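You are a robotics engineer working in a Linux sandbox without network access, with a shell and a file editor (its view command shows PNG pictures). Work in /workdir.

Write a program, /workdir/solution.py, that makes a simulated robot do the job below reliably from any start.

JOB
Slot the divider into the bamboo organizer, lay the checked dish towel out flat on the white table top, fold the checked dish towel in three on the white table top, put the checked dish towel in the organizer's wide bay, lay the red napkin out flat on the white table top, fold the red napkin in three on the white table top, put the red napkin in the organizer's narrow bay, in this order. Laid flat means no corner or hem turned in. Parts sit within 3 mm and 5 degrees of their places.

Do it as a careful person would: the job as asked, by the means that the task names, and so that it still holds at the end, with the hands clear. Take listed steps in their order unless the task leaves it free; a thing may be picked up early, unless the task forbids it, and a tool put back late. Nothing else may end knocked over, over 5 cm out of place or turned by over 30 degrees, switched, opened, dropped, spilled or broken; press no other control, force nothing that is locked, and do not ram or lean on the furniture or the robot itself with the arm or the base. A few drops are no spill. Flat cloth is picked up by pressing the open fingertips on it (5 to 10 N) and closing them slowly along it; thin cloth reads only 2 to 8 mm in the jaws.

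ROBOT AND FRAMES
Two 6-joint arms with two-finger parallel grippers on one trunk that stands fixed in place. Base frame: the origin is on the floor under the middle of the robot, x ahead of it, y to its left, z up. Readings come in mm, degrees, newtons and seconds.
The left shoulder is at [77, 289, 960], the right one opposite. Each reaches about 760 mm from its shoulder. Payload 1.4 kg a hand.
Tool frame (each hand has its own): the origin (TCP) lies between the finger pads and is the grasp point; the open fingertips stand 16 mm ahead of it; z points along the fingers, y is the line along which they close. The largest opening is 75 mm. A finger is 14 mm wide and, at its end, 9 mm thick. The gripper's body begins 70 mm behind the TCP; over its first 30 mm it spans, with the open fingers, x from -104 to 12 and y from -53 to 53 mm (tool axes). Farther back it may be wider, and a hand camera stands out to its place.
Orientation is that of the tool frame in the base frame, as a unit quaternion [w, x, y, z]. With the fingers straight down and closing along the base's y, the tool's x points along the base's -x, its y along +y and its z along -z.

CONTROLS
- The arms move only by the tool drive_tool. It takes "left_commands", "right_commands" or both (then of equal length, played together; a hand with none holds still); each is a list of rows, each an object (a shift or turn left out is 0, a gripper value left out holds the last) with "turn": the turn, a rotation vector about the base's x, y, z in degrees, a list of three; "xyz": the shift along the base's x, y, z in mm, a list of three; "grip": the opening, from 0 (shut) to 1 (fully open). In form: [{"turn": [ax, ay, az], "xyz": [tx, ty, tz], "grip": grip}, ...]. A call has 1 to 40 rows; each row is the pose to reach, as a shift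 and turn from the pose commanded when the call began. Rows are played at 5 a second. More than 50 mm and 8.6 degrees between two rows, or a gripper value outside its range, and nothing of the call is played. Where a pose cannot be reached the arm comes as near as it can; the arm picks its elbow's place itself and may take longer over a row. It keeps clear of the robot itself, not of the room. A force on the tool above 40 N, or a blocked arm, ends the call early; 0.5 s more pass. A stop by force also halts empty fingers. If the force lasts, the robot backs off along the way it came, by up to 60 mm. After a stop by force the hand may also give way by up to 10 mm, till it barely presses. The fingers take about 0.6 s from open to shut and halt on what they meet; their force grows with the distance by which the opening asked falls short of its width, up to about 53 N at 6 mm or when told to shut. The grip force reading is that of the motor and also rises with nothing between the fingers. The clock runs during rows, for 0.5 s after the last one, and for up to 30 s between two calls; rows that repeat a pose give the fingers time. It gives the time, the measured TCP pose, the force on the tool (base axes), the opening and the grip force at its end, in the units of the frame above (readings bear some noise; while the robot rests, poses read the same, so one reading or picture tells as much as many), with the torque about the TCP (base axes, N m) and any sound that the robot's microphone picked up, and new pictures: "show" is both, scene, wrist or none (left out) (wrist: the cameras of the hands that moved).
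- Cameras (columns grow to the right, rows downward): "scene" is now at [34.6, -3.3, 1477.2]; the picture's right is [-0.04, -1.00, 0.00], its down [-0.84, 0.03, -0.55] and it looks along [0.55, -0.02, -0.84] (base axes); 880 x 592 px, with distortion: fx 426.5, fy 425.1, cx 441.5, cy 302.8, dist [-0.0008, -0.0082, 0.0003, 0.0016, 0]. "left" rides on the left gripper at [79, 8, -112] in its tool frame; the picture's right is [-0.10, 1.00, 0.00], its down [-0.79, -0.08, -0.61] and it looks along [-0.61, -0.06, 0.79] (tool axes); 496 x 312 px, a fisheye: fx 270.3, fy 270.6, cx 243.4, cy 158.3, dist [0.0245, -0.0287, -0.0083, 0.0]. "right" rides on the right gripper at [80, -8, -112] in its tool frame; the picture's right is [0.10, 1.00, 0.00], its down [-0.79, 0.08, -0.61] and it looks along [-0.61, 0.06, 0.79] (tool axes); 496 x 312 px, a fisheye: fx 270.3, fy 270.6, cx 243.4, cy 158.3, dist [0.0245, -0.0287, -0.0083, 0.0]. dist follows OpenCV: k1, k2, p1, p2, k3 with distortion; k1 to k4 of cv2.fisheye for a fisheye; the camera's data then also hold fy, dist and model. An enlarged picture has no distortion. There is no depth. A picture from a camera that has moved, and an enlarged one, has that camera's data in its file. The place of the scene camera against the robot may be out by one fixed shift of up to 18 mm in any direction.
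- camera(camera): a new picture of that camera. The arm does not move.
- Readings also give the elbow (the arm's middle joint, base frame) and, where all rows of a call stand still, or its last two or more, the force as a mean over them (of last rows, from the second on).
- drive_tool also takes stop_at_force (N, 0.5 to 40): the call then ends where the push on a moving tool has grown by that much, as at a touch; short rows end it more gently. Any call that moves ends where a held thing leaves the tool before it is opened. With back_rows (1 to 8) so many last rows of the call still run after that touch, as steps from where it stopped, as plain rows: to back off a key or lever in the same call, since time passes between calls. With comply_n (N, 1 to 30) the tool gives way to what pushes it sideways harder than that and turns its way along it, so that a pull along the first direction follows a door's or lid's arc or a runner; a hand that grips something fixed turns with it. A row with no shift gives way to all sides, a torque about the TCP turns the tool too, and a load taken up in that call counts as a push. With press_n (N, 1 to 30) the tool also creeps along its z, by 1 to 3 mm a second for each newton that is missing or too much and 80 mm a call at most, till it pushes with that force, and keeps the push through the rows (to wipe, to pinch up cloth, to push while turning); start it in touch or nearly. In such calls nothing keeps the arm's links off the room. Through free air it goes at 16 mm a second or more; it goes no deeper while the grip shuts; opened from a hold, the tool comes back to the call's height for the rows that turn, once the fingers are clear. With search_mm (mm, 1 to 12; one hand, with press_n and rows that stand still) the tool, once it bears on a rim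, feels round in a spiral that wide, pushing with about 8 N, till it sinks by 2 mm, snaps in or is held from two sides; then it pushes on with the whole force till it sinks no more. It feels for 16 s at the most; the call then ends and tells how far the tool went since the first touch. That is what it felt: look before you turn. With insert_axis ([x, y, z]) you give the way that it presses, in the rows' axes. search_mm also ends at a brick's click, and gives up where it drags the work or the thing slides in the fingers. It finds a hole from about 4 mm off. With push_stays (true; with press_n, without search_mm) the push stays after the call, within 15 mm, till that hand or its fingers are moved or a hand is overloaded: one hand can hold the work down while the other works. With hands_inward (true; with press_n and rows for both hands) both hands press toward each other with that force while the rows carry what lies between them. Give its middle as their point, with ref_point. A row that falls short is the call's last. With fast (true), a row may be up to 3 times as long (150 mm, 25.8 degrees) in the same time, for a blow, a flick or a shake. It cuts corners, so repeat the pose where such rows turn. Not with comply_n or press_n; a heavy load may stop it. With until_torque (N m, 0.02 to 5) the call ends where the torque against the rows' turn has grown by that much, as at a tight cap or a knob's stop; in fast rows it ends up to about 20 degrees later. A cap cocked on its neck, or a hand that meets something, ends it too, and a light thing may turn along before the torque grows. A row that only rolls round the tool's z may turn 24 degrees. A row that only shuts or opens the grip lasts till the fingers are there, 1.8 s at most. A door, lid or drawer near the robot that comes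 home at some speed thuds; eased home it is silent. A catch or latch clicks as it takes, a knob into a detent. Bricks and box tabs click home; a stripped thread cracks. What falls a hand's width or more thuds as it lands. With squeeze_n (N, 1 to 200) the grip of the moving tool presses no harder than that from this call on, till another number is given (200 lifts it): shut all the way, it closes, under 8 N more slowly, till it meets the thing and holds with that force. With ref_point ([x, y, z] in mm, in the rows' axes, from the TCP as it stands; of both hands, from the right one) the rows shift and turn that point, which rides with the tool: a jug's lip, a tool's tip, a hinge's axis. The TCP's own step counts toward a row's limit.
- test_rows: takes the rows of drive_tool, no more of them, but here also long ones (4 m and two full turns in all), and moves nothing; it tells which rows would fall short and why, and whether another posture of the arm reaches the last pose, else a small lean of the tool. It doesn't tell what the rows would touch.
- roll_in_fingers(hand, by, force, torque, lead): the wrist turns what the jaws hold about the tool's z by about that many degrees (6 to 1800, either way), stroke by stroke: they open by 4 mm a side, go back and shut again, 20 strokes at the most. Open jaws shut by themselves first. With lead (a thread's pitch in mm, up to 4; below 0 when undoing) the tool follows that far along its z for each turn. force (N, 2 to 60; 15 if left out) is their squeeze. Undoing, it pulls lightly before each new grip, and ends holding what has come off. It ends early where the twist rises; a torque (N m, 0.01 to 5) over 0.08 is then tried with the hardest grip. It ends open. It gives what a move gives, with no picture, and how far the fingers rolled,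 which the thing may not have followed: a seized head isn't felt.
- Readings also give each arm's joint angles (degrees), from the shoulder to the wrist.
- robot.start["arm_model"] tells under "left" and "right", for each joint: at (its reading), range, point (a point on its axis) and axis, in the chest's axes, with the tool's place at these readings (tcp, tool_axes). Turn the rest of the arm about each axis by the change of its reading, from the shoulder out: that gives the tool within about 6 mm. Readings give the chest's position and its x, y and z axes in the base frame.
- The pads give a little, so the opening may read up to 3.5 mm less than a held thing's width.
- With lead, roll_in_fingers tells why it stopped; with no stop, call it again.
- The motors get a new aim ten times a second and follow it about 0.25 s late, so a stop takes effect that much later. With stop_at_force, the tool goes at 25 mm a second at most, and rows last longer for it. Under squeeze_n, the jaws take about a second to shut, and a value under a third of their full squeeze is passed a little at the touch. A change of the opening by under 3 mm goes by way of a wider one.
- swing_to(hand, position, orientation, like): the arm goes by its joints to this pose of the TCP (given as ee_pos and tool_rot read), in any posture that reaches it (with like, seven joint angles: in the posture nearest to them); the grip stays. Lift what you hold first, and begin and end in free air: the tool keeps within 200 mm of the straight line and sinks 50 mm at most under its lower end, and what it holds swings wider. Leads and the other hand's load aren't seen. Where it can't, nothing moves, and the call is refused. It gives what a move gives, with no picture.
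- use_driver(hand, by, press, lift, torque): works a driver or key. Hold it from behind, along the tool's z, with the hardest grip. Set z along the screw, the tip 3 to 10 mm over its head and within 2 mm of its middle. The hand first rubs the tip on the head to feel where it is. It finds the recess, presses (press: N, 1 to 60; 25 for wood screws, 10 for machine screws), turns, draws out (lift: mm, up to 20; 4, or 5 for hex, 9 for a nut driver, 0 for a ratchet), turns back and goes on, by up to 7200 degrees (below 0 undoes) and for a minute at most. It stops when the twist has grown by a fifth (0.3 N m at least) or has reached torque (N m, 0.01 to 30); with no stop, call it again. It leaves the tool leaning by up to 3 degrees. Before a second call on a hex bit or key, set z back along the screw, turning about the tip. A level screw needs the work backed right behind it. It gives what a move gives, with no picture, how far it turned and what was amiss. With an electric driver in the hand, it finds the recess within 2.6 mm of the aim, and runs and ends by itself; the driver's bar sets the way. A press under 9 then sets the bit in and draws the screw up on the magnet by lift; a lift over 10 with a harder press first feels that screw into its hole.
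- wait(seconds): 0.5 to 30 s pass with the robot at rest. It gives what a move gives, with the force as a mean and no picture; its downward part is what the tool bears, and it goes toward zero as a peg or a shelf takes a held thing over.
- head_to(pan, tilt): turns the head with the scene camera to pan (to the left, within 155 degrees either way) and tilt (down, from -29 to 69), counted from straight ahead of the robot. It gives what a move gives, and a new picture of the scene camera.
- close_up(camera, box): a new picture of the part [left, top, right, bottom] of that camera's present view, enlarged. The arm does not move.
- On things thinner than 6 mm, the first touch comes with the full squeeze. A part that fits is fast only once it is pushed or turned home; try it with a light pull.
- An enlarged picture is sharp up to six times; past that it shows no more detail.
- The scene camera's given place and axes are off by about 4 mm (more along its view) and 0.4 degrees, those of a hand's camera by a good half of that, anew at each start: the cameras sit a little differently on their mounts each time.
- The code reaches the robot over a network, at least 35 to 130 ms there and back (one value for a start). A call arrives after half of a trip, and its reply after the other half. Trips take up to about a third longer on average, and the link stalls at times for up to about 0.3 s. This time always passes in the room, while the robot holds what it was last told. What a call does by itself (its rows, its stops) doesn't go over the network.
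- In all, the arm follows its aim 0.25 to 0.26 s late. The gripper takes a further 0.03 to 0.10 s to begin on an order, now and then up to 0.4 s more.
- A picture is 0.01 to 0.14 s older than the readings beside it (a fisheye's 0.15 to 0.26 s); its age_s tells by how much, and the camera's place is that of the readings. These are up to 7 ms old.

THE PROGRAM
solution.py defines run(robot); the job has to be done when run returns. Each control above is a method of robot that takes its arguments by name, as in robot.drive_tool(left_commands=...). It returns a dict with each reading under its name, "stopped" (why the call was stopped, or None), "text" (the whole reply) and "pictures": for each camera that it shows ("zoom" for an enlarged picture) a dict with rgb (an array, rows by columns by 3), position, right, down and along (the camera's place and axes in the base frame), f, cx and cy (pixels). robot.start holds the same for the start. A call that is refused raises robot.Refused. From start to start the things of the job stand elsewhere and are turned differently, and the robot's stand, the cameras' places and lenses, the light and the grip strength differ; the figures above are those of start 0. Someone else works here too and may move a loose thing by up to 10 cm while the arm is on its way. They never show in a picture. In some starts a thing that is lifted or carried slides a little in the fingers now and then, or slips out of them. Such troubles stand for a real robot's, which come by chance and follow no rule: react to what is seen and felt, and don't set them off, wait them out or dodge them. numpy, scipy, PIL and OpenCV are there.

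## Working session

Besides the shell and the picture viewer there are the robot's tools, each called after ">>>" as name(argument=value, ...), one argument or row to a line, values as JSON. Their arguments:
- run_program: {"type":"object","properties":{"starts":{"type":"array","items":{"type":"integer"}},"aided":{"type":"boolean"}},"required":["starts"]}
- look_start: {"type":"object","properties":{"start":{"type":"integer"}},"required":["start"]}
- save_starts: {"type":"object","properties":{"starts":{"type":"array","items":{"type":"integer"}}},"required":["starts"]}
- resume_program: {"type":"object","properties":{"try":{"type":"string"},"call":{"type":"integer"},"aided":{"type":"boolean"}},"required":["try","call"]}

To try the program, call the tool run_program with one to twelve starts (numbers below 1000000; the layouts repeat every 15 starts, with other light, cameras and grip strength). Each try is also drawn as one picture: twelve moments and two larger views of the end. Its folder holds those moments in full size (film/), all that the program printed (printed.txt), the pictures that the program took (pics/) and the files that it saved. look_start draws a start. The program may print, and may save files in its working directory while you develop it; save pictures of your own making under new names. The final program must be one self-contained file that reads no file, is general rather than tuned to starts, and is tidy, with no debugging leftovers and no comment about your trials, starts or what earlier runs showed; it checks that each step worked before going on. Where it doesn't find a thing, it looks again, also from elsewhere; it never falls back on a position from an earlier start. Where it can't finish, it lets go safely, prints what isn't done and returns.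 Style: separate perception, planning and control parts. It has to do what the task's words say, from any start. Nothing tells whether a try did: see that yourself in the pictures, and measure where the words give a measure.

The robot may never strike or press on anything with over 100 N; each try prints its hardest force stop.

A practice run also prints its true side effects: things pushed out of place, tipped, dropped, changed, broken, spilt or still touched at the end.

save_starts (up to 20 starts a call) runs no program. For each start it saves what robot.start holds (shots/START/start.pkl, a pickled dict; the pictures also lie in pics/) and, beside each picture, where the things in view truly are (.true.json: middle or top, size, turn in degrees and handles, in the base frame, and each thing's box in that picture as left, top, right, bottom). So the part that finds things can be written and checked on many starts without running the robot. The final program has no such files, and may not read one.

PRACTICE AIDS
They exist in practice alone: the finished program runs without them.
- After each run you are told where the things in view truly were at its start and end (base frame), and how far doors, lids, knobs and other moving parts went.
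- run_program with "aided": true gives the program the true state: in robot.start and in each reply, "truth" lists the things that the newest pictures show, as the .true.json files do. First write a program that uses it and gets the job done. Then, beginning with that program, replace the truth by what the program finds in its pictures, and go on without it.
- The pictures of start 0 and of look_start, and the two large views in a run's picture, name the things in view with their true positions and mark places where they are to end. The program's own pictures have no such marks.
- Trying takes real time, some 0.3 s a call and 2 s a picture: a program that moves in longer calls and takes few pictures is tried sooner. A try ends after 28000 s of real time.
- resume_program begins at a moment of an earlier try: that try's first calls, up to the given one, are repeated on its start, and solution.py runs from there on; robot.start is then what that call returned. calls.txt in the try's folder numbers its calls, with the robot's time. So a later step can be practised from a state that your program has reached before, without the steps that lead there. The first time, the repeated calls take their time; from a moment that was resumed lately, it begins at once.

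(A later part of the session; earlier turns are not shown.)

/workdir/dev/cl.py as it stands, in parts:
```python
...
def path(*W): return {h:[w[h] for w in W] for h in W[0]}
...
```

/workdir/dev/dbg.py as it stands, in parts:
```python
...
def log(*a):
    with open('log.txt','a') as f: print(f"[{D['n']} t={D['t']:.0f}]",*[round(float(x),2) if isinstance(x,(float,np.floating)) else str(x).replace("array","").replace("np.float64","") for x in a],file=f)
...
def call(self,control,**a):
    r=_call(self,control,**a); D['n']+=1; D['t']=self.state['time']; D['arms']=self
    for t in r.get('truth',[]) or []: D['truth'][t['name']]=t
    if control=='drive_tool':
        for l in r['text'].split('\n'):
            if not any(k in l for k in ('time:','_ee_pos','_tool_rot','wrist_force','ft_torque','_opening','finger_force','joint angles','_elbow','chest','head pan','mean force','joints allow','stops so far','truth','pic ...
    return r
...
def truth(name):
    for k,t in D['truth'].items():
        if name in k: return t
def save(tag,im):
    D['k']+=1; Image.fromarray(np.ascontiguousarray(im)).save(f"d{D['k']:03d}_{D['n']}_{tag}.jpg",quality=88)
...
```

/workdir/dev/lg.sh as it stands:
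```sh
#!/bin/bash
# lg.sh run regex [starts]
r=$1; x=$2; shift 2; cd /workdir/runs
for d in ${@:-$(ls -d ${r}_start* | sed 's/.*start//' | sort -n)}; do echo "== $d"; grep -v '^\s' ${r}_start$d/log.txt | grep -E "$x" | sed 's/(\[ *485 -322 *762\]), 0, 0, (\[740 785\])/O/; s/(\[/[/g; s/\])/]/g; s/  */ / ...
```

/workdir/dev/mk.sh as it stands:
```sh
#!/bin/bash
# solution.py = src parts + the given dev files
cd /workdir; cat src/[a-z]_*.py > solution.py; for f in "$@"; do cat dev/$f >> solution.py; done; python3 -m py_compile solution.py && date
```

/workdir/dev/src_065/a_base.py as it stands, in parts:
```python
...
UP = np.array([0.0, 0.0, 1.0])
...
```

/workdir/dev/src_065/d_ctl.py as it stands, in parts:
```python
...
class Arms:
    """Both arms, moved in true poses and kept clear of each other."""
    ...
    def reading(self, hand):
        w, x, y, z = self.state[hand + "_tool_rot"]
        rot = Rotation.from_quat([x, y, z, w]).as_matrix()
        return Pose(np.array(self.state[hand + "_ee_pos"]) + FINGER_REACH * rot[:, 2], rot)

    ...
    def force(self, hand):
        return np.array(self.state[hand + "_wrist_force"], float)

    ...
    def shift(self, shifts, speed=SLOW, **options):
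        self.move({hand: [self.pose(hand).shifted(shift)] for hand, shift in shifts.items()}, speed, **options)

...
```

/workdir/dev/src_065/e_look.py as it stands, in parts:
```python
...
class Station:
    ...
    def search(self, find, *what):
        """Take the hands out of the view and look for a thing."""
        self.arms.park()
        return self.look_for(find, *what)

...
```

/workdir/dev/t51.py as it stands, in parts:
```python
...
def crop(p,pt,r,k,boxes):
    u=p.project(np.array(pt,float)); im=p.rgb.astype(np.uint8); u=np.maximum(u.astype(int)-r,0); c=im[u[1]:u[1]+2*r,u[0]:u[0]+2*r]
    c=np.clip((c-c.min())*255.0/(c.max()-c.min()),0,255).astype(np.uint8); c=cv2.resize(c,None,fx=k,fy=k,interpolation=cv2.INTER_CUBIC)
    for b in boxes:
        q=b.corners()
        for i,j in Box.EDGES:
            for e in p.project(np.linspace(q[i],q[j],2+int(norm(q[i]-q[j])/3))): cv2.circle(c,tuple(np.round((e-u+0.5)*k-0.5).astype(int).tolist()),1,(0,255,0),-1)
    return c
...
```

View /workdir/dev/s.png

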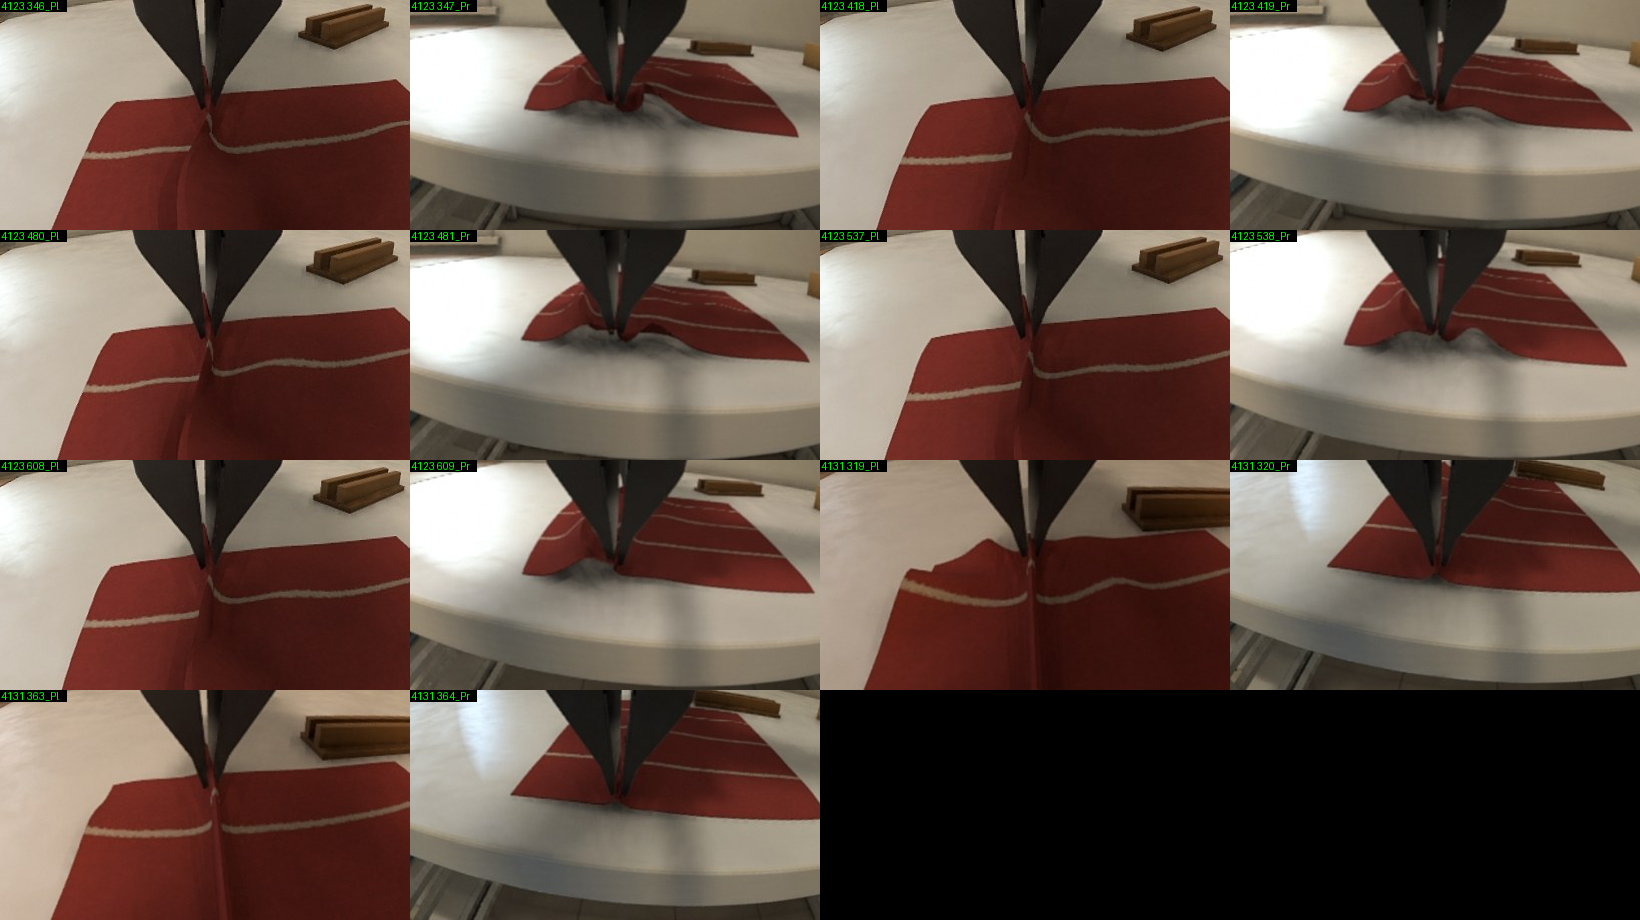

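```bash
cd /workdir; cat > dev/pf.py <<'E'
import re,glob,sys,numpy as np
rows=[]
for f in sorted(glob.glob('/workdir/runs/0[56]*_start*/log.txt')):
    run=f.split('/')[3]
    if int(run[:3])<55: continue
    last=None;cl=None
    for l in open(f):
        m=re.search(r"look (che|red)",l)
        if m: cl=m.group(1)
        m=re.search(r"fold \{'left': \(\(?\[(.*?)\]\)?, (-?\d+), \(?([\d.]+)\)?\), 'right': \(\(?\[(.*?)\]\)?, (-?\d+), \(?([\d.]+)",l)
        if m: last=m.groups()
        m=re.search(r"flaws \(?\[(.*?)\]",l)
        if m and last:
            v=[float(x) for x in m.group(1).replace(',',' ').split()]
            L=[float(x) for x in last[0].split(',')];R=[float(x) for x in last[3].split(',')]
            rows.append((run,cl,L,int(last[1]),float(last[2]),R,int(last[4]),float(last[5]),v)); last=None
from collections import defaultdict
for cl in('che','red'):
    g=defaultdict(list)
    for r in rows:
        if r[1]!=cl: continue
        near='R' if r[5][0]<r[2][0] else 'L'
        g[('right',near,r[7],round(r[6]/15)*15)].append((r[8][0],r[8][1],r[5][1],r[5][0]))
        g[('left',near,r[4],round(r[3]/15)*15)].append((r[8][2],r[8][3],r[2][1],r[2][0]))
    for k in sorted(g):
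        a=np.array(g[k]); print(cl,k,len(a),'bad',int(((abs(a[:,0])>=12)|(a[:,1]>=10)).sum()),'med bulge %.1f'%np.median(a[:,1]),'y %.0f..%.0f'%(a[:,2].min(),a[:,2].max()),'x %.0f'%np.median(a[:,3]))
E
python3 dev/pf.py
```

```text
che ('left', 'R', 14.0, 0) 1 bad 0 med bulge 5.9 y 113..113 x 558
che ('left', 'R', 20.0, 0) 9 bad 2 med bulge 6.9 y 112..116 x 559
che ('left', 'R', 26.0, -15) 3 bad 2 med bulge 13.3 y 112..113 x 558
che ('left', 'R', 26.0, 0) 12 bad 0 med bulge 5.2 y 114..117 x 573
che ('left', 'R', 32.0, -15) 3 bad 3 med bulge 19.8 y 113..115 x 564
che ('left', 'R', 32.0, 0) 1 bad 0 med bulge 5.8 y 115..115 x 571
che ('right', 'R', 14.0, 0) 3 bad 0 med bulge 5.0 y 114..119 x 319
che ('right', 'R', 20.0, 0) 4 bad 0 med bulge 2.3 y 116..118 x 324
che ('right', 'R', 20.0, 15) 10 bad 0 med bulge 3.6 y 115..119 x 321
che ('right', 'R', 26.0, 0) 12 bad 0 med bulge 2.8 y 114..121 x 333
red ('left', 'R', 14.0, 0) 4 bad 1 med bulge 4.8 y 130..137 x 548
red ('left', 'R', 20.0, 0) 15 bad 1 med bulge 2.3 y 127..173 x 564
red ('left', 'R', 26.0, 0) 12 bad 1 med bulge 2.5 y 130..174 x 562
red ('left', 'R', 32.0, 0) 1 bad 0 med bulge 2.9 y 172..172 x 566
red ('right', 'R', 26.0, 0) 2 bad 0 med bulge 4.4 y 133..139 x 334
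red ('right', 'R', 32.0, 0) 22 bad 2 med bulge 2.5 y 133..182 x 349
red ('right', 'R', 32.0, 15) 1 bad 1 med bulge 11.5 y 140..140 x 335
red ('right', 'R', 38.0, 0) 7 bad 3 med bulge 3.7 y 136..192 x 348
```

```bash
cd /workdir; W=190 dev/lg.sh 066 '' 4121 | sed -n 1,60p
```

```text
== 4121
[4 t=4] organizer [ 490.5 -302.5] -0.31 914.9
[4 t=4] survey [ 5.5 19.5 0.6] -1 297.01
[6 t=4] organizer [ 485.1 -322. ] -0.31 913.76
[22 t=28] touch {'right': ((20.9), (0.1), [-1.6, -0.9, 9. ])} 3
[22 t=28] cal right [ 0.2 0.1 -0. 4.3 -0.6 -0.2 24.3 20.2 1. -0.4 0.2 -0. ] 0.1
[27 t=33] organizer [ 485.1 -322. ] -0.31 913.8
[29 t=33] organizer [ 485.1 -322. ] -0.32 919.68
[45 t=56] touch {'left': ((23.4), (-0.1), [-1. , 0.5, 7.7])} 3
[45 t=56] cal left [ 0.9 0. 0. 4.1 -2. 1. 22.3 24.4 -1.1 0.1 0.1 -0.1] -0.08
[50 t=61] organizer [ 485.1 -322. ] -0.32 917.72
[50 t=61] recentre [ 7.1 22.8 -0.4] [-1.6 -3.3 0.9]
[55 t=68] divider fit [0.2 0.3 0. ] 327.36 meas [725.6 -64.7 772. ] -88.13 0.02 true [722.0, -64.0, 772.0] -88.0 [746.0, 798.0]
[60 t=82] closed 7.5 [2.1 0.9 0. ]
[64 t=89] organizer [ 485.1 -322.1] -0.31 652.99
[67 t=94] touch {'right': ((47.3), (33.1), [-3.7, -0.6, 8.1])} 2
[73 t=100] held 344.19 [-0.2 -0.3 -0.4] 44 108
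[73 t=100] trued [-0.1 0.8 0.1] -1.13
[74 t=103] hover [ 1.7 -0.7 -1.6]
[75 t=106] hover [-0.6 -0.7 -1.2]
[76 t=106] hover ([ 487, -345, 829], -179, 4, [792, 866]) ([ 485, -322, 762], 0, 0, [740, 785]) [-0.1 0. 0.6] 7.5
[77 t=110] down [4.7 0.9 3.4]
[78 t=111] pressed 6 [-0.6 1.1 13.2]
[79 t=111] press ([ 485, -345, 790], -180, 6, [748, 833]) ([ 486, -322, 762], 0, 0, [740, 785]) [-1.2 -0.3 5.1] 7.5
[83 t=117] organizer [ 476.3 -309.7] 31.95 437.29
[86 t=121] organizer [ 476.1 -309.6] 31.94 533.38
[87 t=121] organizer [ 476.2 -309.7] 31.93 769.07
[90 t=125] organizer [ 476.4 -309.8] 31.92 517.14
[100 t=138] held 347.03 [-0. -0.1 -0.1] 41 96
[100 t=138] trued [ 0.1 -0.8 0.1] 0.45
[101 t=140] hover [ 0.7 0.2 -0.9]
[102 t=140] hover ([ 489, -324, 829], -149, 5, [792, 867]) ([ 476, -308, 762], 32, 0, [740, 785]) [0.2 0.6 0.4] 7.5
[103 t=144] down [ 4.9 -2.5 -0.2]
[105 t=147] pressed 6 [-0.9 -2.5 -7.8]
[106 t=147] press ([ 487, -329, 771], -148, 1, [745, 797]) ([ 475, -309, 762], 32, 0, [740, 785]) [-2.2 -0.3 7.4] 7.5
[111 t=154] organizer [ 475.2 -310.6] 31.92 759.32
[112 t=154] divider fit [ 3.6 2.1 -0.1] 695.94 meas [ 491. -328. 770.9] 31.61 0.03 true [487.0, -329.0, 771.0] -148.0 [745.0, 797.0]
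[112 t=154] divider fit [-0.9 2.1 -0. ] 329.09 meas [ 486.4 -328.1 791. ] 31.48 7.5 true [487.0, -329.0, 771.0] -148.0 [745.0, 797.0]
[112 t=154] divider fit [-2.5 -0.1 0.3] 212.08 meas [ 484.8 -330.3 791.3] 32.29 -7.49 true [487.0, -329.0, 771.0] -148.0 [745.0, 797.0]
[112 t=154] seated [ 4.2 -0.1 -0.1] 695.94 329.09
[113 t=154] keep s0
[115 t=154] look che cover 0.29 c [475.8 38.3] [130. 194.8] yaw 18.67 slack inf fold 135.99 | true [[371, 108, 741], [403, -45, 741], [545, -16, 748], [517, 165, 743]] 799.0
[116 t=154] organizer [ 475.2 -310.6] 31.93 764.2
[118 t=154] look che cover 0.3 c [479.1 38.2] [131.1 195.6] yaw 18.42 slack inf fold 134.94 | true [[371, 108, 741], [403, -45, 741], [545, -16, 748], [517, 165, 743]] 799.0
[118 t=154] slide {'left': ([507.4, 149.8], [578., 311.]), 'right': ([426.7, -28.5], [336.7, -45.7])}
[123 t=164] match left [-6. -2.] 0.63 z -0.66 off [5.7 2.8]
[124 t=164] match right [-3. 0.] 0.93 z -1.25 off [ 3.7 -0.8]
[129 t=173] look che cover 0.82 c [483. 95.4] [232.7 331.4] yaw -2.93 slack inf fold 202.1 | true [[325, -61, 741], [592, -74, 741], [579, 312, 743], [401, 283, 741]] 780.0
[129 t=173] slide {'left': ([424. , 267.2], [338., 311.]), 'right': ([346.3, -42. ], [336.7, -45.7])}
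[134 t=182] match left [-6. 3.] 0.89 z -0.77 off [ 6.9 -2.1]
[135 t=182] match right [-3. 1.] 0.98 z -1.4 off [ 3.5 -1.4]
[144 t=195] look che cover 0.97 c [459.2 122.9] [266.5 361. ] yaw -1.53 slack 32.79 fold 231.65 | true [[324, 310, 742], [321, -55, 741], [585, -59, 741], [577, 312, 743]] 759.0
[144 t=195] edge hang True
[144 t=195] slide {'left': ([541.5, 272. ], [537. , 299.9]), 'right': ([530.4, -28.9], [534.1, -33.6])}
[149 t=205] match left [-6. 0.] 0.86 z 0.21 off [5.9 0.7]
[150 t=205] match right [-1. 0.] 0.98 z -1.62 off [1.5 0.3]
[159 t=223] look che cover 0.99 c [455.4 136.4] [268.5 368.9] yaw 1.72 slack 19.92 fold 239.58 | true [[314, 312, 741], [326, -49, 741], [592, -44, 741], [572, 321, 747]] 760.0
[159 t=223] slide {'left': ([581.1, -30.6], [579.9, -37. ]), 'right': ([346.1, -30.7], [336.7, -45.7])}
[164 t=233] match left [-3. 4.] 0.94 z -2.04 off [ 7.4 -7.2]
[165 t=233] match right [-2. -1.] 0.97 z -2.04 off [2.5 0.7]
```

```bash
cd /workdir; ls runs/066_start4121 | head -20; ls runs/066_start4121/pics | sed -n 1,70p | tr '\n' ' '; sed -n 74,92p runs/066_start4121/calls.txt | cut -c1-260
```

```text
calls.txt
d001_55_div.jpg
d002_112_div.jpg
d003_112_div.jpg
d004_112_div.jpg
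d005_115_lookc.jpg
d006_118_lookc.jpg
d007_129_lookc.jpg
d008_144_lookc.jpg
d009_159_lookc.jpg
d010_173_lookc.jpg
d011_188_lookc.jpg
d012_203_lookc.jpg
d013_218_lookc.jpg
d014_233_lookc.jpg
d015_249_lookc.jpg
d016_263_lookc.jpg
d017_278_lookc.jpg
d018_293_lookc.jpg
d019_304_lookc.jpg
000_left.json 000_left.png 000_right.json 000_right.png 000_scene.json 000_scene.png 002_scene.json 002_scene.png 003_scene.json 003_scene.png 004_zoom.json 004_zoom.png 005_scene.json 005_scene.png 006_zoom.json 006_zoom.png 009_right.json 009_right.png 013_right.json 013_right.png 016_right.json 016_right.png 020_right.json 020_right.png 029_scene.json 029_scene.png 030_scene.json 030_scene.png 031_zoom.json 031_zoom.png 032_scene.json 032_scene.png 033_zoom.json 033_zoom.png 037_left.json 037_left.png 040_left.json 040_left.png 044_left.json 044_left.png 047_left.json 047_left.png 056_scene.json 056_scene.png 057_scene.json 057_scene.png 058_zoom.json 058_zoom.png 059_scene.json 059_scene.png 060_zoom.json 060_zoom.png 063_scene.json 063_scene.png 064_zoom.json 064_zoom.png 075_scene.json 075_scene.png 076_zoom.json 076_zoom.png 085_right.json 085_right.png 086_scene.json 086_scene.png 087_zoom.json 087_zoom.png 091_scene.json 091_scene.png 094_scene.json 094_scene.png 74 103.1 s drive_tool
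75 105.8 s drive_tool
76 105.9 s camera
77 109.6 s drive_tool
78 111.0 s drive_tool
79 111.1 s camera
80 115.2 s drive_tool
81 117.3 s drive_tool
82 117.4 s camera
83 117.5 s close_up
84 121.2 s drive_tool
85 121.3 s camera
86 121.5 s close_up
87 121.7 s close_up
88 124.8 s drive_tool
89 125.0 s camera
90 125.1 s close_up
91 127.2 s drive_tool
92 128.7 s drive_tool
```

```bash
cd /workdir; ls runs/066_start4121/pics | grep png | sed -n 33,46p | tr '\n' ' '; python3 - <<'E'
from PIL import Image
import glob,os
fs=sorted(glob.glob('/workdir/runs/066_start4121/pics/*_scene.png'))
fs=[f for f in fs if 86<=int(os.path.basename(f).split('_')[0])<=108]
print(fs)
S=Image.new('RGB',(3*560,2*480))
for k,f in enumerate(fs[:6]):
    S.paste(Image.open(f).crop((470,150,750,390)).resize((560,480),Image.LANCZOS),(k%3*560,k//3*480))
S.save('/workdir/dev/s.png')
E
```

```text
087_zoom.png 091_scene.png 094_scene.png 098_scene.png 099_zoom.png 1006_scene.png 1007_zoom.png 1012_left.png 1013_right.png 101_scene.png 1021_scene.png 1022_zoom.png 1027_left.png 1028_right.png ['/workdir/runs/066_start4121/pics/086_scene.png', '/workdir/runs/066_start4121/pics/091_scene.png', '/workdir/runs/066_start4121/pics/094_scene.png', '/workdir/runs/066_start4121/pics/098_scene.png', '/workdir/runs/066_start4121/pics/101_scene.png', '/workdir/runs/066_start4121/pics/105_scene.png']
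```

View /workdir/dev/s.png

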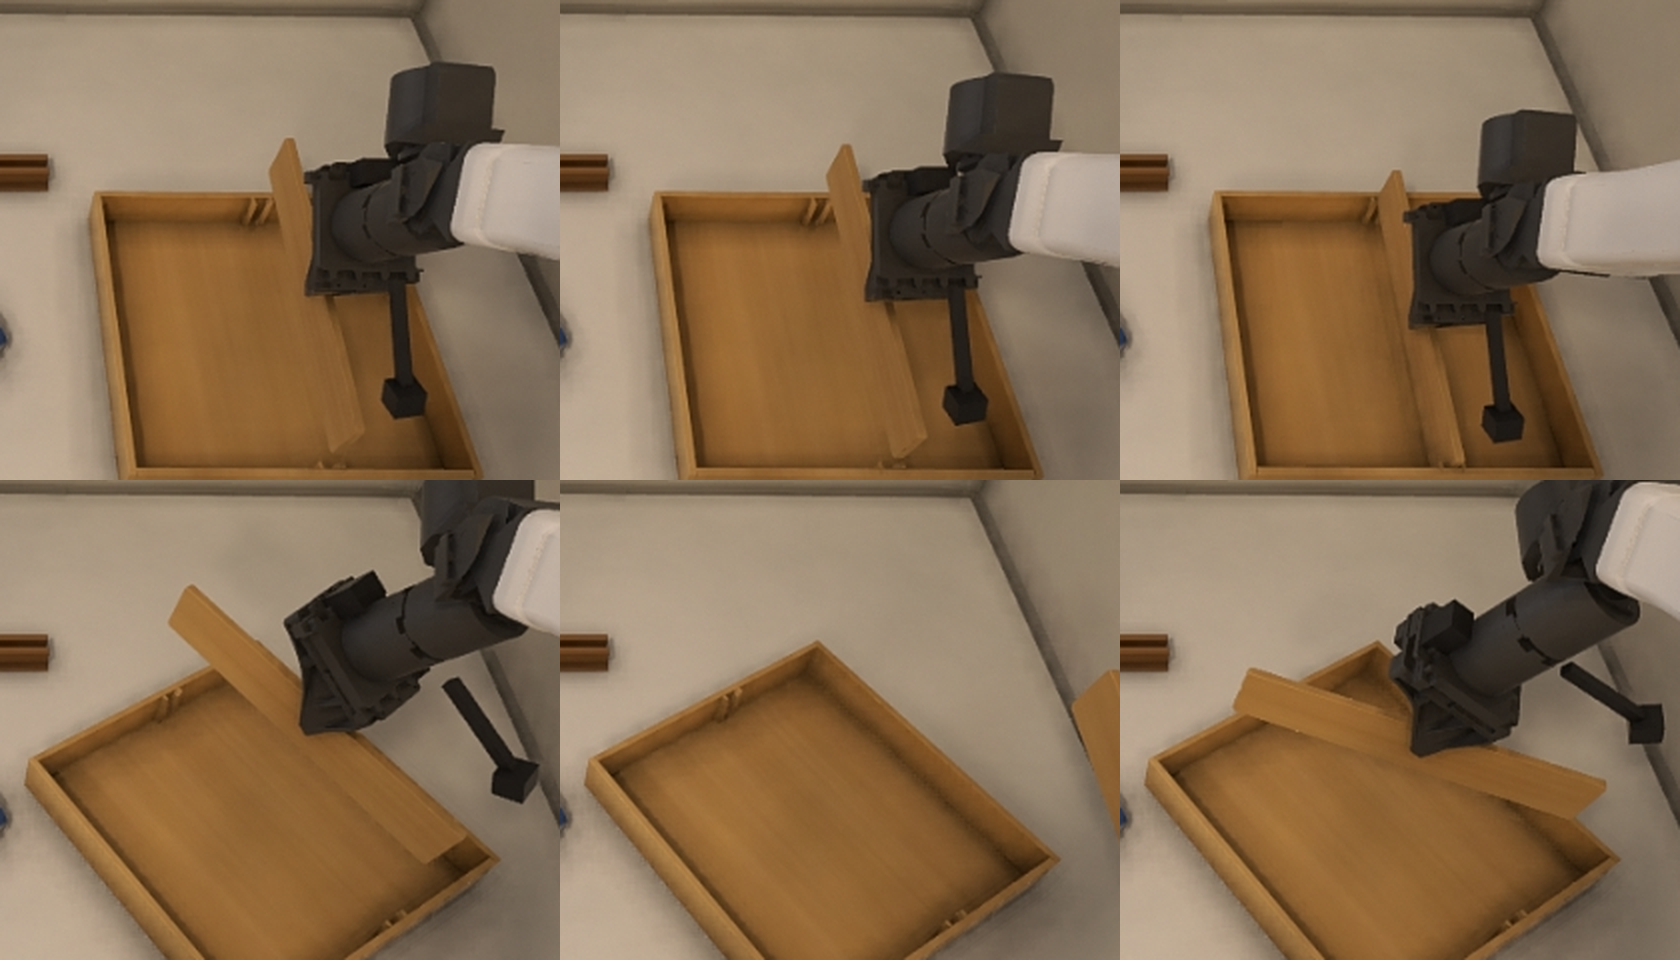

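```bash
cd /workdir; python3 - <<'E'
import glob,re
n=0
for f in sorted(glob.glob('runs/0[4-6]*_start*/log.txt')):
    L=[l for l in open(f) if not l.startswith(' ')]
    first=True
    for i,l in enumerate(L):
        m=re.search(r'pressed (\d+) \[(.*?)\]',l)
        if m:
            v=[float(x) for x in m.group(2).split()]
            n+=first; first=False
            if v[2]>0.5:
                nx=next((x for x in L[i+1:i+6] if 'organizer' in x),'')
                dn=next((x for x in L[i-1:i-4:-1] if 'down' in x),'')
                print(f.split('/')[1],dn.strip()[-22:],'|',l.strip()[-32:],'|',L[i+1].strip()[12:100],'|',nx.strip()[-34:])
print(n)
E
cat > dev/y21.py <<'E'
@guarded
def run(robot):
    A=Arms(robot)
    def tl(tag):
        r=A.call('camera',camera='scene'); log(tag,*[(np.array(t['centre']),t['yaw'],t['tilt'],t['foot_top_z']) for t in (truth('divider'),truth('bamboo org')) if t],A.force('right'),A.state['right_ft_torque'],A.reading('right').tip)
    tl('start')
    for k in range(5):
        A.shift({'right':UP*15},25); tl('up')
E
dev/mk.sh dbg.py y21.py
```

```text
046_start26  | =112] pressed 6 [ 3.4 -0.7 10.2] | ress (([ 488, -343,  791]), 179, 8, ([744, 837])) (([ 482, -322,  762]), 0, 0, ([740, 78 | 
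046_start26  | 114] pressed 11 [ 3.8 -0.7  7.5] | ress (([ 488, -343,  791]), 179, 8, ([744, 837])) (([ 482, -322,  762]), 0, 0, ([740, 78 | izer [ 482.5 -322.5] -0.09 1081.52
046_start28  | =101] pressed 6 [ 2.1  0.2 18.8] | ress (([ 485, -344,  790]), 180, 7, ([745, 834])) (([ 484, -322,  762]), 0, 0, ([740, 78 | 
046_start28  | 103] pressed 11 [ 1.9  0.6 17.6] | ress (([ 485, -344,  789]), 180, 7, ([745, 834])) (([ 484, -322,  762]), 0, 0, ([740, 78 | anizer [ 484.2 -322.1] 0.06 761.38
046_start28  | 104] pressed 16 [ 1.8  0.6 16.9] | ress (([ 485, -344,  789]), 180, 7, ([744, 834])) (([ 484, -322,  762]), 0, 0, ([740, 78 | anizer [ 484.2 -322.1] 0.06 761.38
051_start3005  | =108] pressed 6 [-4.4  1.1 10.8] | ress [-2.6 -0.2  5.6] 7.6 | anizer [ 474.7 -321.8] -0.7 769.13
051_start3006  | =112] pressed 6 [-5.9  1.4 13.7] | ress [-1.9 -0.4  5.3] 7.2 | nizer [ 472.3 -322.5] -0.53 703.26
051_start3007  | =105] pressed 6 [ 0.4 -0.3 13.4] | ress [-0.7  0.2  5.2] 7.6 | ganizer [ 479.6 -321.7] 0.49 648.4
051_start3007  | =188] pressed 6 [-2.2  0.5 12.2] | press [-0.7 -0.6  6.1] 7.8 | anizer [ 472.9 -321.8] 0.56 601.43
051_start3007  | =228] pressed 6 [ 3.5 -0.6 17.6] | press [-2.3  0.5  8.4] 7.2 | anizer [ 476.4 -321.9] 0.38 922.01
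051_start3008  | =105] pressed 6 [-5.3  1.2 15.6] | ress [-3.3  1.1  4.9] 7.3 | anizer [ 480.6 -322.5] -0.16 710.8
052_start3002  | =168] pressed 6 [-3.6  0.7  4.3] | press (([ 474, -343,  771]), 179, 0, ([745, 797])) (([ 473, -320,  762]), -1, 0, ([740,  | nizer [ 473.  -320.5] -0.86 663.72
052_start3002  | 169] pressed 10 [-3.6  0.5  4.1] | press (([ 474, -343,  771]), 179, 0, ([745, 797])) (([ 473, -320,  762]), -1, 0, ([740,  | nizer [ 473.  -320.5] -0.86 663.72
052_start3005  | =109] pressed 6 [ 5.9  0.3 16.2] | ress (([ 492, -344,  791]), 179, 8, ([745, 838])) (([ 482, -323,  762]), 0, 0, ([740, 78 | nizer [ 479.  -322.2] -0.81 815.35
052_start3007  | =161] pressed 6 [ 1.1 -0.4 18.6] | press (([ 489, -349,  791]), -178, 8, ([745, 838])) (([ 482, -326,  762]), 0, 0, ([740,  | anizer [ 477.3 -325.4] 0.24 705.81
052_start3008  | =119] pressed 6 [-7.   0.6 10.5] | ress (([ 478, -344,  791]), -179, 8, ([745, 838])) (([ 477, -324,  762]), 0, 0, ([740, 7 | anizer [ 477.1 -323.6] 0.07 694.88
052_start3008  | =160] pressed 6 [-5.   1.4 10.2] | press (([ 472, -345,  791]), -178, 8, ([744, 838])) (([ 471, -325,  762]), 1, 0, ([740,  | anizer [ 470.2 -325.3] 0.42 645.81
052_start3008  | =203] pressed 6 [-4.6 -1.2  9.6] | press (([ 465, -348,  791]), -178, 8, ([744, 838])) (([ 464, -327,  762]), 1, 0, ([740,  | anizer [ 463.3 -327.5] 0.84 667.07
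052_start3008  | =249] pressed 6 [-5.2  1.6 10.2] | press (([ 457, -348,  791]), -177, 8, ([745, 838])) (([ 456, -329,  762]), 1, 0, ([740,  | anizer [ 455.7 -328.8] 1.03 638.79
052_start3008  | =358] pressed 6 [-7.2  0.   9.5] | press (([ 438, -351,  791]), -176, 8, ([744, 838])) (([ 437, -331,  762]), 2, 0, ([740,  | anizer [ 436.7 -331. ] 2.07 621.44
052_start3008  | =400] pressed 6 [-6.4  0.4  9.7] | press (([ 429, -354,  791]), -176, 8, ([744, 838])) (([ 428, -335,  762]), 3, 0, ([740,  | anizer [ 427.8 -334.8] 2.61 434.23
052_start3008  down [ 0.7 -0.1 -0.5] | =443] pressed 6 [ 2.1  0.7 15.5] | press (([ 424, -358,  791]), -176, 8, ([745, 837])) (([ 428, -335,  762]), 3, 0, ([740,  | anizer [ 428.3 -334.9] 2.61 518.53
052_start3008  | =487] pressed 6 [-3.8  1.7 10.2] | press (([ 422, -357,  791]), -175, 8, ([745, 838])) (([ 419, -339,  762]), 3, 0, ([740,  | anizer [ 419.3 -339. ] 3.32 463.05
052_start3008  | =681] pressed 6 [-5.9  0.1  6.7] | press (([ 405, -363,  791]), -176, 8, ([744, 837])) (([ 403, -342,  762]), 3, 0, ([740,  | anizer [ 403.1 -342.3] 3.37 445.58
052_start3008  | 682] pressed 10 [-5.7 -0.   6.8] | press (([ 405, -363,  791]), -176, 8, ([744, 838])) (([ 403, -342,  762]), 3, 0, ([740,  | anizer [ 403.1 -342.3] 3.37 445.58
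054_start3006 47] down [8.7 0.8 6.3] | =149] pressed 6 [ 3.3  0.7 16.1] | press (([ 488, -342,  791]), -179, 8, ([745, 838])) (([ 484, -321,  762]), 0, 0, ([740,  | anizer [ 483.8 -321.4] -0.1 678.91
054_start3006  down [15.1 -1.2 10.9] | =176] pressed 6 [ 9.6 -1.3 21.7] | press (([ 488, -347,  791]), -179, 8, ([744, 837])) (([ 488, -322,  762]), 0, 0, ([740,  | anizer [ 487.7 -321.8] 0.01 660.89
054_start3006  down [15.8  0.2 11.6] | =203] pressed 6 [10.3  0.1 22. ] | press (([ 492, -351,  791]), -177, 8, ([744, 838])) (([ 492, -322,  762]), 0, 0, ([740,  | anizer [ 491.8 -322.2] 0.14 673.95
054_start3006  down [33.3 -1.6 25.1] | =234] pressed 6 [ 4.2 -0.4 23.3] | press (([ 489, -350,  793]), -176, 9, ([744, 842])) (([ 519, -325,  762]), 0, 0, ([740,  | ganizer [ 518.8 -324.9] 0.35 663.6
054_start3007 98] down [4.2 0.2 1.8] | =100] pressed 6 [-1.6 -0.2  0.8] | ress (([ 484, -345,  773]), -180, 1, ([745, 802])) (([ 484, -322,  762]), 0, 0, ([740, 7 | anizer [ 484.4 -322. ] 0.27 947.19
055_start3020  down [10.8  0.4  5.3] | =117] pressed 6 [ 5.5 -0.1 15.7] | ress [-2.7  0.1  4.4] 7.2 | anizer [ 489.8 -322.4] 0.02 838.27
055_start3020  down [13.1 -0.   5. ] | =150] pressed 6 [ 7.8  0.1 14.4] | press [-4.   0.6  6.1] 7.2 | ganizer [ 495.1 -322.9] 0.0 816.93
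059_start3029  down [ 2.4  1.3 -0.5] | =107] pressed 6 [-2.8  0.9  1.4] | ress [-3.2  0.1  7. ] 7.4 | ganizer [ 481.2 -323.5] 0.6 931.53
059_start3029  down [ 2.4  1.3 -0.5] | 108] pressed 10 [-2.8  1.   1. ] | ress [-3.9  0.3 11.9] 7.4 | ganizer [ 481.2 -323.5] 0.6 931.53
062_start4041 04] down [5.7 1.5 3.7] | =105] pressed 6 [ 0.3  0.9 13.3] | ress (([ 490, -344,  791]), 180, 8, ([744, 838])) (([ 484, -322,  762]), 0, 0, ([740, 78 | anizer [ 484.2 -322. ] 0.26 848.58
062_start4042 02] down [4.8 0.1 2.4] | =103] pressed 6 [-1.1  0.1  1.5] | ress (([ 484, -345,  774]), -180, 1, ([745, 803])) (([ 485, -322,  762]), 0, 0, ([740, 7 | izer [ 484.5 -322. ] -0.02 1124.89
064_start4099 01] down [2.9 0.3 1.9] | =102] pressed 6 [-2.5 -0.2  4.3] | ress (([ 486, -345,  771]), 180, 0, ([745, 797])) (([ 485, -322,  762]), 0, 0, ([740, 78 | nizer [ 484.9 -322.1] -0.21 870.78
064_start4099 01] down [2.9 0.3 1.9] | 104] pressed 10 [-2.3  0.   4.5] | ress (([ 486, -345,  771]), 180, 0, ([745, 797])) (([ 485, -322,  762]), 0, 0, ([740, 78 | nizer [ 484.9 -322.1] -0.21 870.78
065_start4111 02] down [3.6 0.2 2. ] | =104] pressed 6 [-1.7  0.7  0.7] | ress (([ 484, -345,  772]), 180, 1, ([745, 800])) (([ 484, -322,  762]), 0, 0, ([740, 78 | ganizer [ 484.3 -322. ] 0.02 892.0
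065_start4115  down [10.8  2.   6.4] | =103] pressed 6 [ 5.2  1.8 17. ] | ress (([ 493, -343,  791]), 180, 8, ([744, 838])) (([ 485, -322,  762]), 0, 0, ([740, 78 | anizer [ 485.1 -322.1] -0.21 738.1
066_start4121 10] down [4.7 0.9 3.4] | =111] pressed 6 [-0.6  1.1 13.2] | ress (([ 485, -345,  790]), -180, 6, ([748, 833])) (([ 486, -322,  762]), 0, 0, ([740, 7 | nizer [ 476.3 -309.7] 31.95 437.29
066_start4127 15] down [5.9 0.8 1.3] | =118] pressed 6 [-0.5  0.8  1.6] | ress (([ 486, -345,  771]), 180, 1, ([745, 797])) (([ 485, -322,  762]), 0, 0, ([740, 78 | anizer [ 484.9 -321.9] 0.27 901.25
066_start4127 15] down [5.9 0.8 1.3] | 119] pressed 10 [-0.5  0.8  1.4] | ress (([ 486, -345,  771]), 180, 0, ([745, 797])) (([ 485, -322,  762]), 0, 0, ([740, 78 | anizer [ 484.9 -321.9] 0.27 901.25
066_start4129  down [ 5.4 -0.4  2.2] | =100] pressed 6 [ 0.  -0.7  1.2] | ress (([ 484, -345,  775]), -180, 1, ([745, 804])) (([ 484, -322,  762]), 0, 0, ([740, 7 | nizer [ 484.2 -322.1] -0.22 773.09
113
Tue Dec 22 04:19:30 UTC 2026
```

>>> resume_program(
  try="066_start4121",
  call=79,
  aided=true,
)

```text
start 4121: the program ran to its end; ended at 114 s after 11 calls; force stops 0; side effects: linen divider is still touched; picture: runs/067_start4121/film.png
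truly, at the start (base frame, mm): bamboo divider middle [722.0, -64.0, 772.0], turned -88.0 degrees; checked dish towel middle [470.0, 50.0, 759.0]; white table top top [635.0, -22.0, 740.0], turned 90.0 degrees; organizer's wide bay top [485.0, -260.0, 744.0], turned 0.0 degrees; red napkin middle [466.0, 354.0, 762.0]; organizer's narrow bay top [485.0, -406.0, 744.0], turned 0.0 degrees; bamboo organizer middle [485.0, -322.0, 762.0], turned 0.0 degrees
truly, at the end (base frame, mm): bamboo divider middle [484.0, -343.0, 852.0], turned -179.0 degrees; checked dish towel middle [470.0, 50.0, 759.0]; white table top top [635.0, -22.0, 740.0], turned 90.0 degrees; organizer's wide bay top [489.0, -261.0, 744.0], turned 0.0 degrees; red napkin middle [466.0, 354.0, 762.0]; organizer's narrow bay top [491.0, -407.0, 744.0], turned 0.0 degrees; bamboo organizer middle [490.0, -323.0, 762.0], turned 0.0 degrees; slotted rest middle [702.0, -63.0, 751.0], turned -89.0 degrees
```

```bash
cd /workdir; cat runs/067_start4121/log.txt | cut -c1-220
```

```text
[1 t=105] start (([ 496., -345.,  789.]), -179.0, 7, [745.0, 834.0]) (([ 496., -323.,  762.]), 1.0, 0, [740.0, 785.0]) [-5.7 -0.2  6.9] [0.02, -0.47, -0.02] [ 491.6 -348.8  795.2]
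[3 t=107] up (([ 490., -344.,  795.]), -179.0, 6, [754.0, 836.0]) (([ 491., -323.,  762.]), 0.0, 0, [740.0, 785.0]) [ 1.8  0.2 -2.4] [-0.01, -0.11, -0.01] [ 486.5 -348.3  803.2]
[5 t=109] up (([ 488., -344.,  809.]), -179.0, 5, [770.0, 849.0]) (([ 490., -323.,  762.]), 0.0, 0, [740.0, 785.0]) [ 0.5 -1.1 -3.1] [0.02, -0.09, 0.03] [ 484.5 -347.3  816.8]
[7 t=110] up (([ 483., -343.,  822.]), -179.0, 4, [785.0, 859.0]) (([ 490., -323.,  762.]), 0.0, 0, [740.0, 785.0]) [ 0.2 -1.  -2.7] [0.01, -0.02, 0.0] [ 479.9 -347.2  830. ]
[9 t=112] up (([ 484., -343.,  837.]), -179.0, 4, [800.0, 873.0]) (([ 490., -323.,  762.]), 0.0, 0, [740.0, 785.0]) [-0.1  0.4 -2.5] [0.02, -0.05, 0.02] [ 480.3 -346.9  844.4]
[11 t=114] up (([ 483., -343.,  852.]), -179.0, 4, [815.0, 889.0]) (([ 490., -323.,  762.]), 0.0, 0, [740.0, 785.0]) [ 0.5 -1.7 -1.7] [0.03, -0.03, 0.01] [ 480.4 -346.6  859.9]
[11 t=114] end real 98.31
```

```bash
cd /workdir; python3 - <<'E'
import glob,re
out={'che':[],'red':[]}
for f in sorted(glob.glob('runs/0[56]*_start*/log.txt')):
    r=f.split('/')[1]
    if int(r[:3])<55: continue
    L=[l for l in open(f) if not l.startswith(' ')]
    last={}
    for i,l in enumerate(L):
        if 'in bay' in l:
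            m=re.search(r'look (\w+) cover ([\d.]+) c \[(.*?)\] \[(.*?)\].*fold ([\d.]+)',L[i-1])
            if m: last[m.group(1)]=(r[:3]+'/'+r[9:],float(m.group(2)),[round(float(x)) for x in m.group(4).split()],round(float(m.group(5))),re.sub(r'\s+',' ',l.split('in bay')[1].strip()))
    for k,v in last.items(): out[k].append(v)
for k in out:
    print(k,len(out[k]),[v[3] for v in sorted(out[k],key=lambda v:v[3])])
    for v in sorted(out[k],key=lambda v:-v[3])[:7]: print('  ',v)
E
for f in runs/05[59]_start*/log.txt runs/065_start*/log.txt; do awk '/keep s0/{c=0} /slide \{/{c++} /keep flatc/{if(!a)a=c} /keep foldc/{b=c} /keep flatr/{if(!d)d=c-b} END{printf "%s/%s/%s ", a,d,c}' $f; done
```

```text
che 48 [4, 6, 6, 6, 6, 6, 7, 7, 7, 7, 7, 7, 7, 7, 8, 8, 8, 8, 8, 8, 8, 8, 8, 8, 8, 8, 8, 8, 9, 9, 9, 9, 9, 10, 10, 10, 11, 11, 11, 11, 11, 12, 12, 12, 12, 13, 13, 20]
   ('059/3023', 0.34, [254, 134], 20, '15.97 23.48 12.35 -2.26 [0. 0.]')
   ('055/3021', 0.34, [269, 126], 13, '16.86 6.07 14.68 13.49 [0. 0.]')
   ('065/4114', 0.34, [265, 129], 13, '15.55 11.29 9.8 3.52 [0. 0.]')
   ('055/3014', 0.33, [268, 125], 12, '24.98 -4.67 14.74 10.81 [0. 0.]')
   ('059/3030', 0.33, [275, 123], 12, '24.67 -14.49 11.5 -3.82 [0. 0.]')
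   ('065/4116', 0.34, [254, 132], 12, '15.86 19.19 11.22 2.03 [0. 0.]')
   ('066/4126', 0.35, [261, 132], 12, '15.4 19.7 10.4 1.54 [0. 0.]')
red 44 [4, 5, 5, 6, 6, 6, 8, 8, 8, 9, 9, 9, 10, 10, 10, 10, 11, 11, 11, 11, 11, 11, 12, 12, 12, 13, 13, 13, 13, 14, 14, 14, 15, 15, 16, 18, 18, 18, 19, 21, 24, 61, 90, 146]
   ('058/3012', 0.17, [101, 99], 146, '-23.83 206.97 28.03 -27.45 [178.5 27.7]')
   ('055/3016', 0.29, [157, 76], 90, '42.42 17.68 26.49 -6.4 [0. 0.]')
   ('066/4120', 0.27, [186, 69], 61, '18.21 23.45 34.45 -25.9 [ 0. 30.2]')
   ('055/3015', 0.25, [249, 59], 24, '26.49 22.16 24.48 24.52 [0. 0.]')
   ('055/3017', 0.26, [242, 62], 21, '25.17 19.19 24.83 21.81 [0. 0.]')
   ('065/4115', 0.27, [246, 64], 19, '37.65 14.46 25.72 19.23 [0. 0.]')
   ('055/3021', 0.27, [248, 65], 18, '33.18 14.91 24.6 18.06 [0. 0.]')
3/6/10 3/4/8 3/6/10 3/6/10 3/4/8 3/6/13 3/4/8 5/4/10 3/4/9 3/4/8 3/6/10 3/4/8 4/4/9 3/4/8 3/4/8 3/6/10 3/5/9 3/8/12 4/4/76 3/5/9 3/4/18 3/6/10 3/4/8 9/6/16 3/8/12 3/6/14 3/4/8 3/9/13 3/6/13 3/4/8 3/4/8 4/6/16 
```

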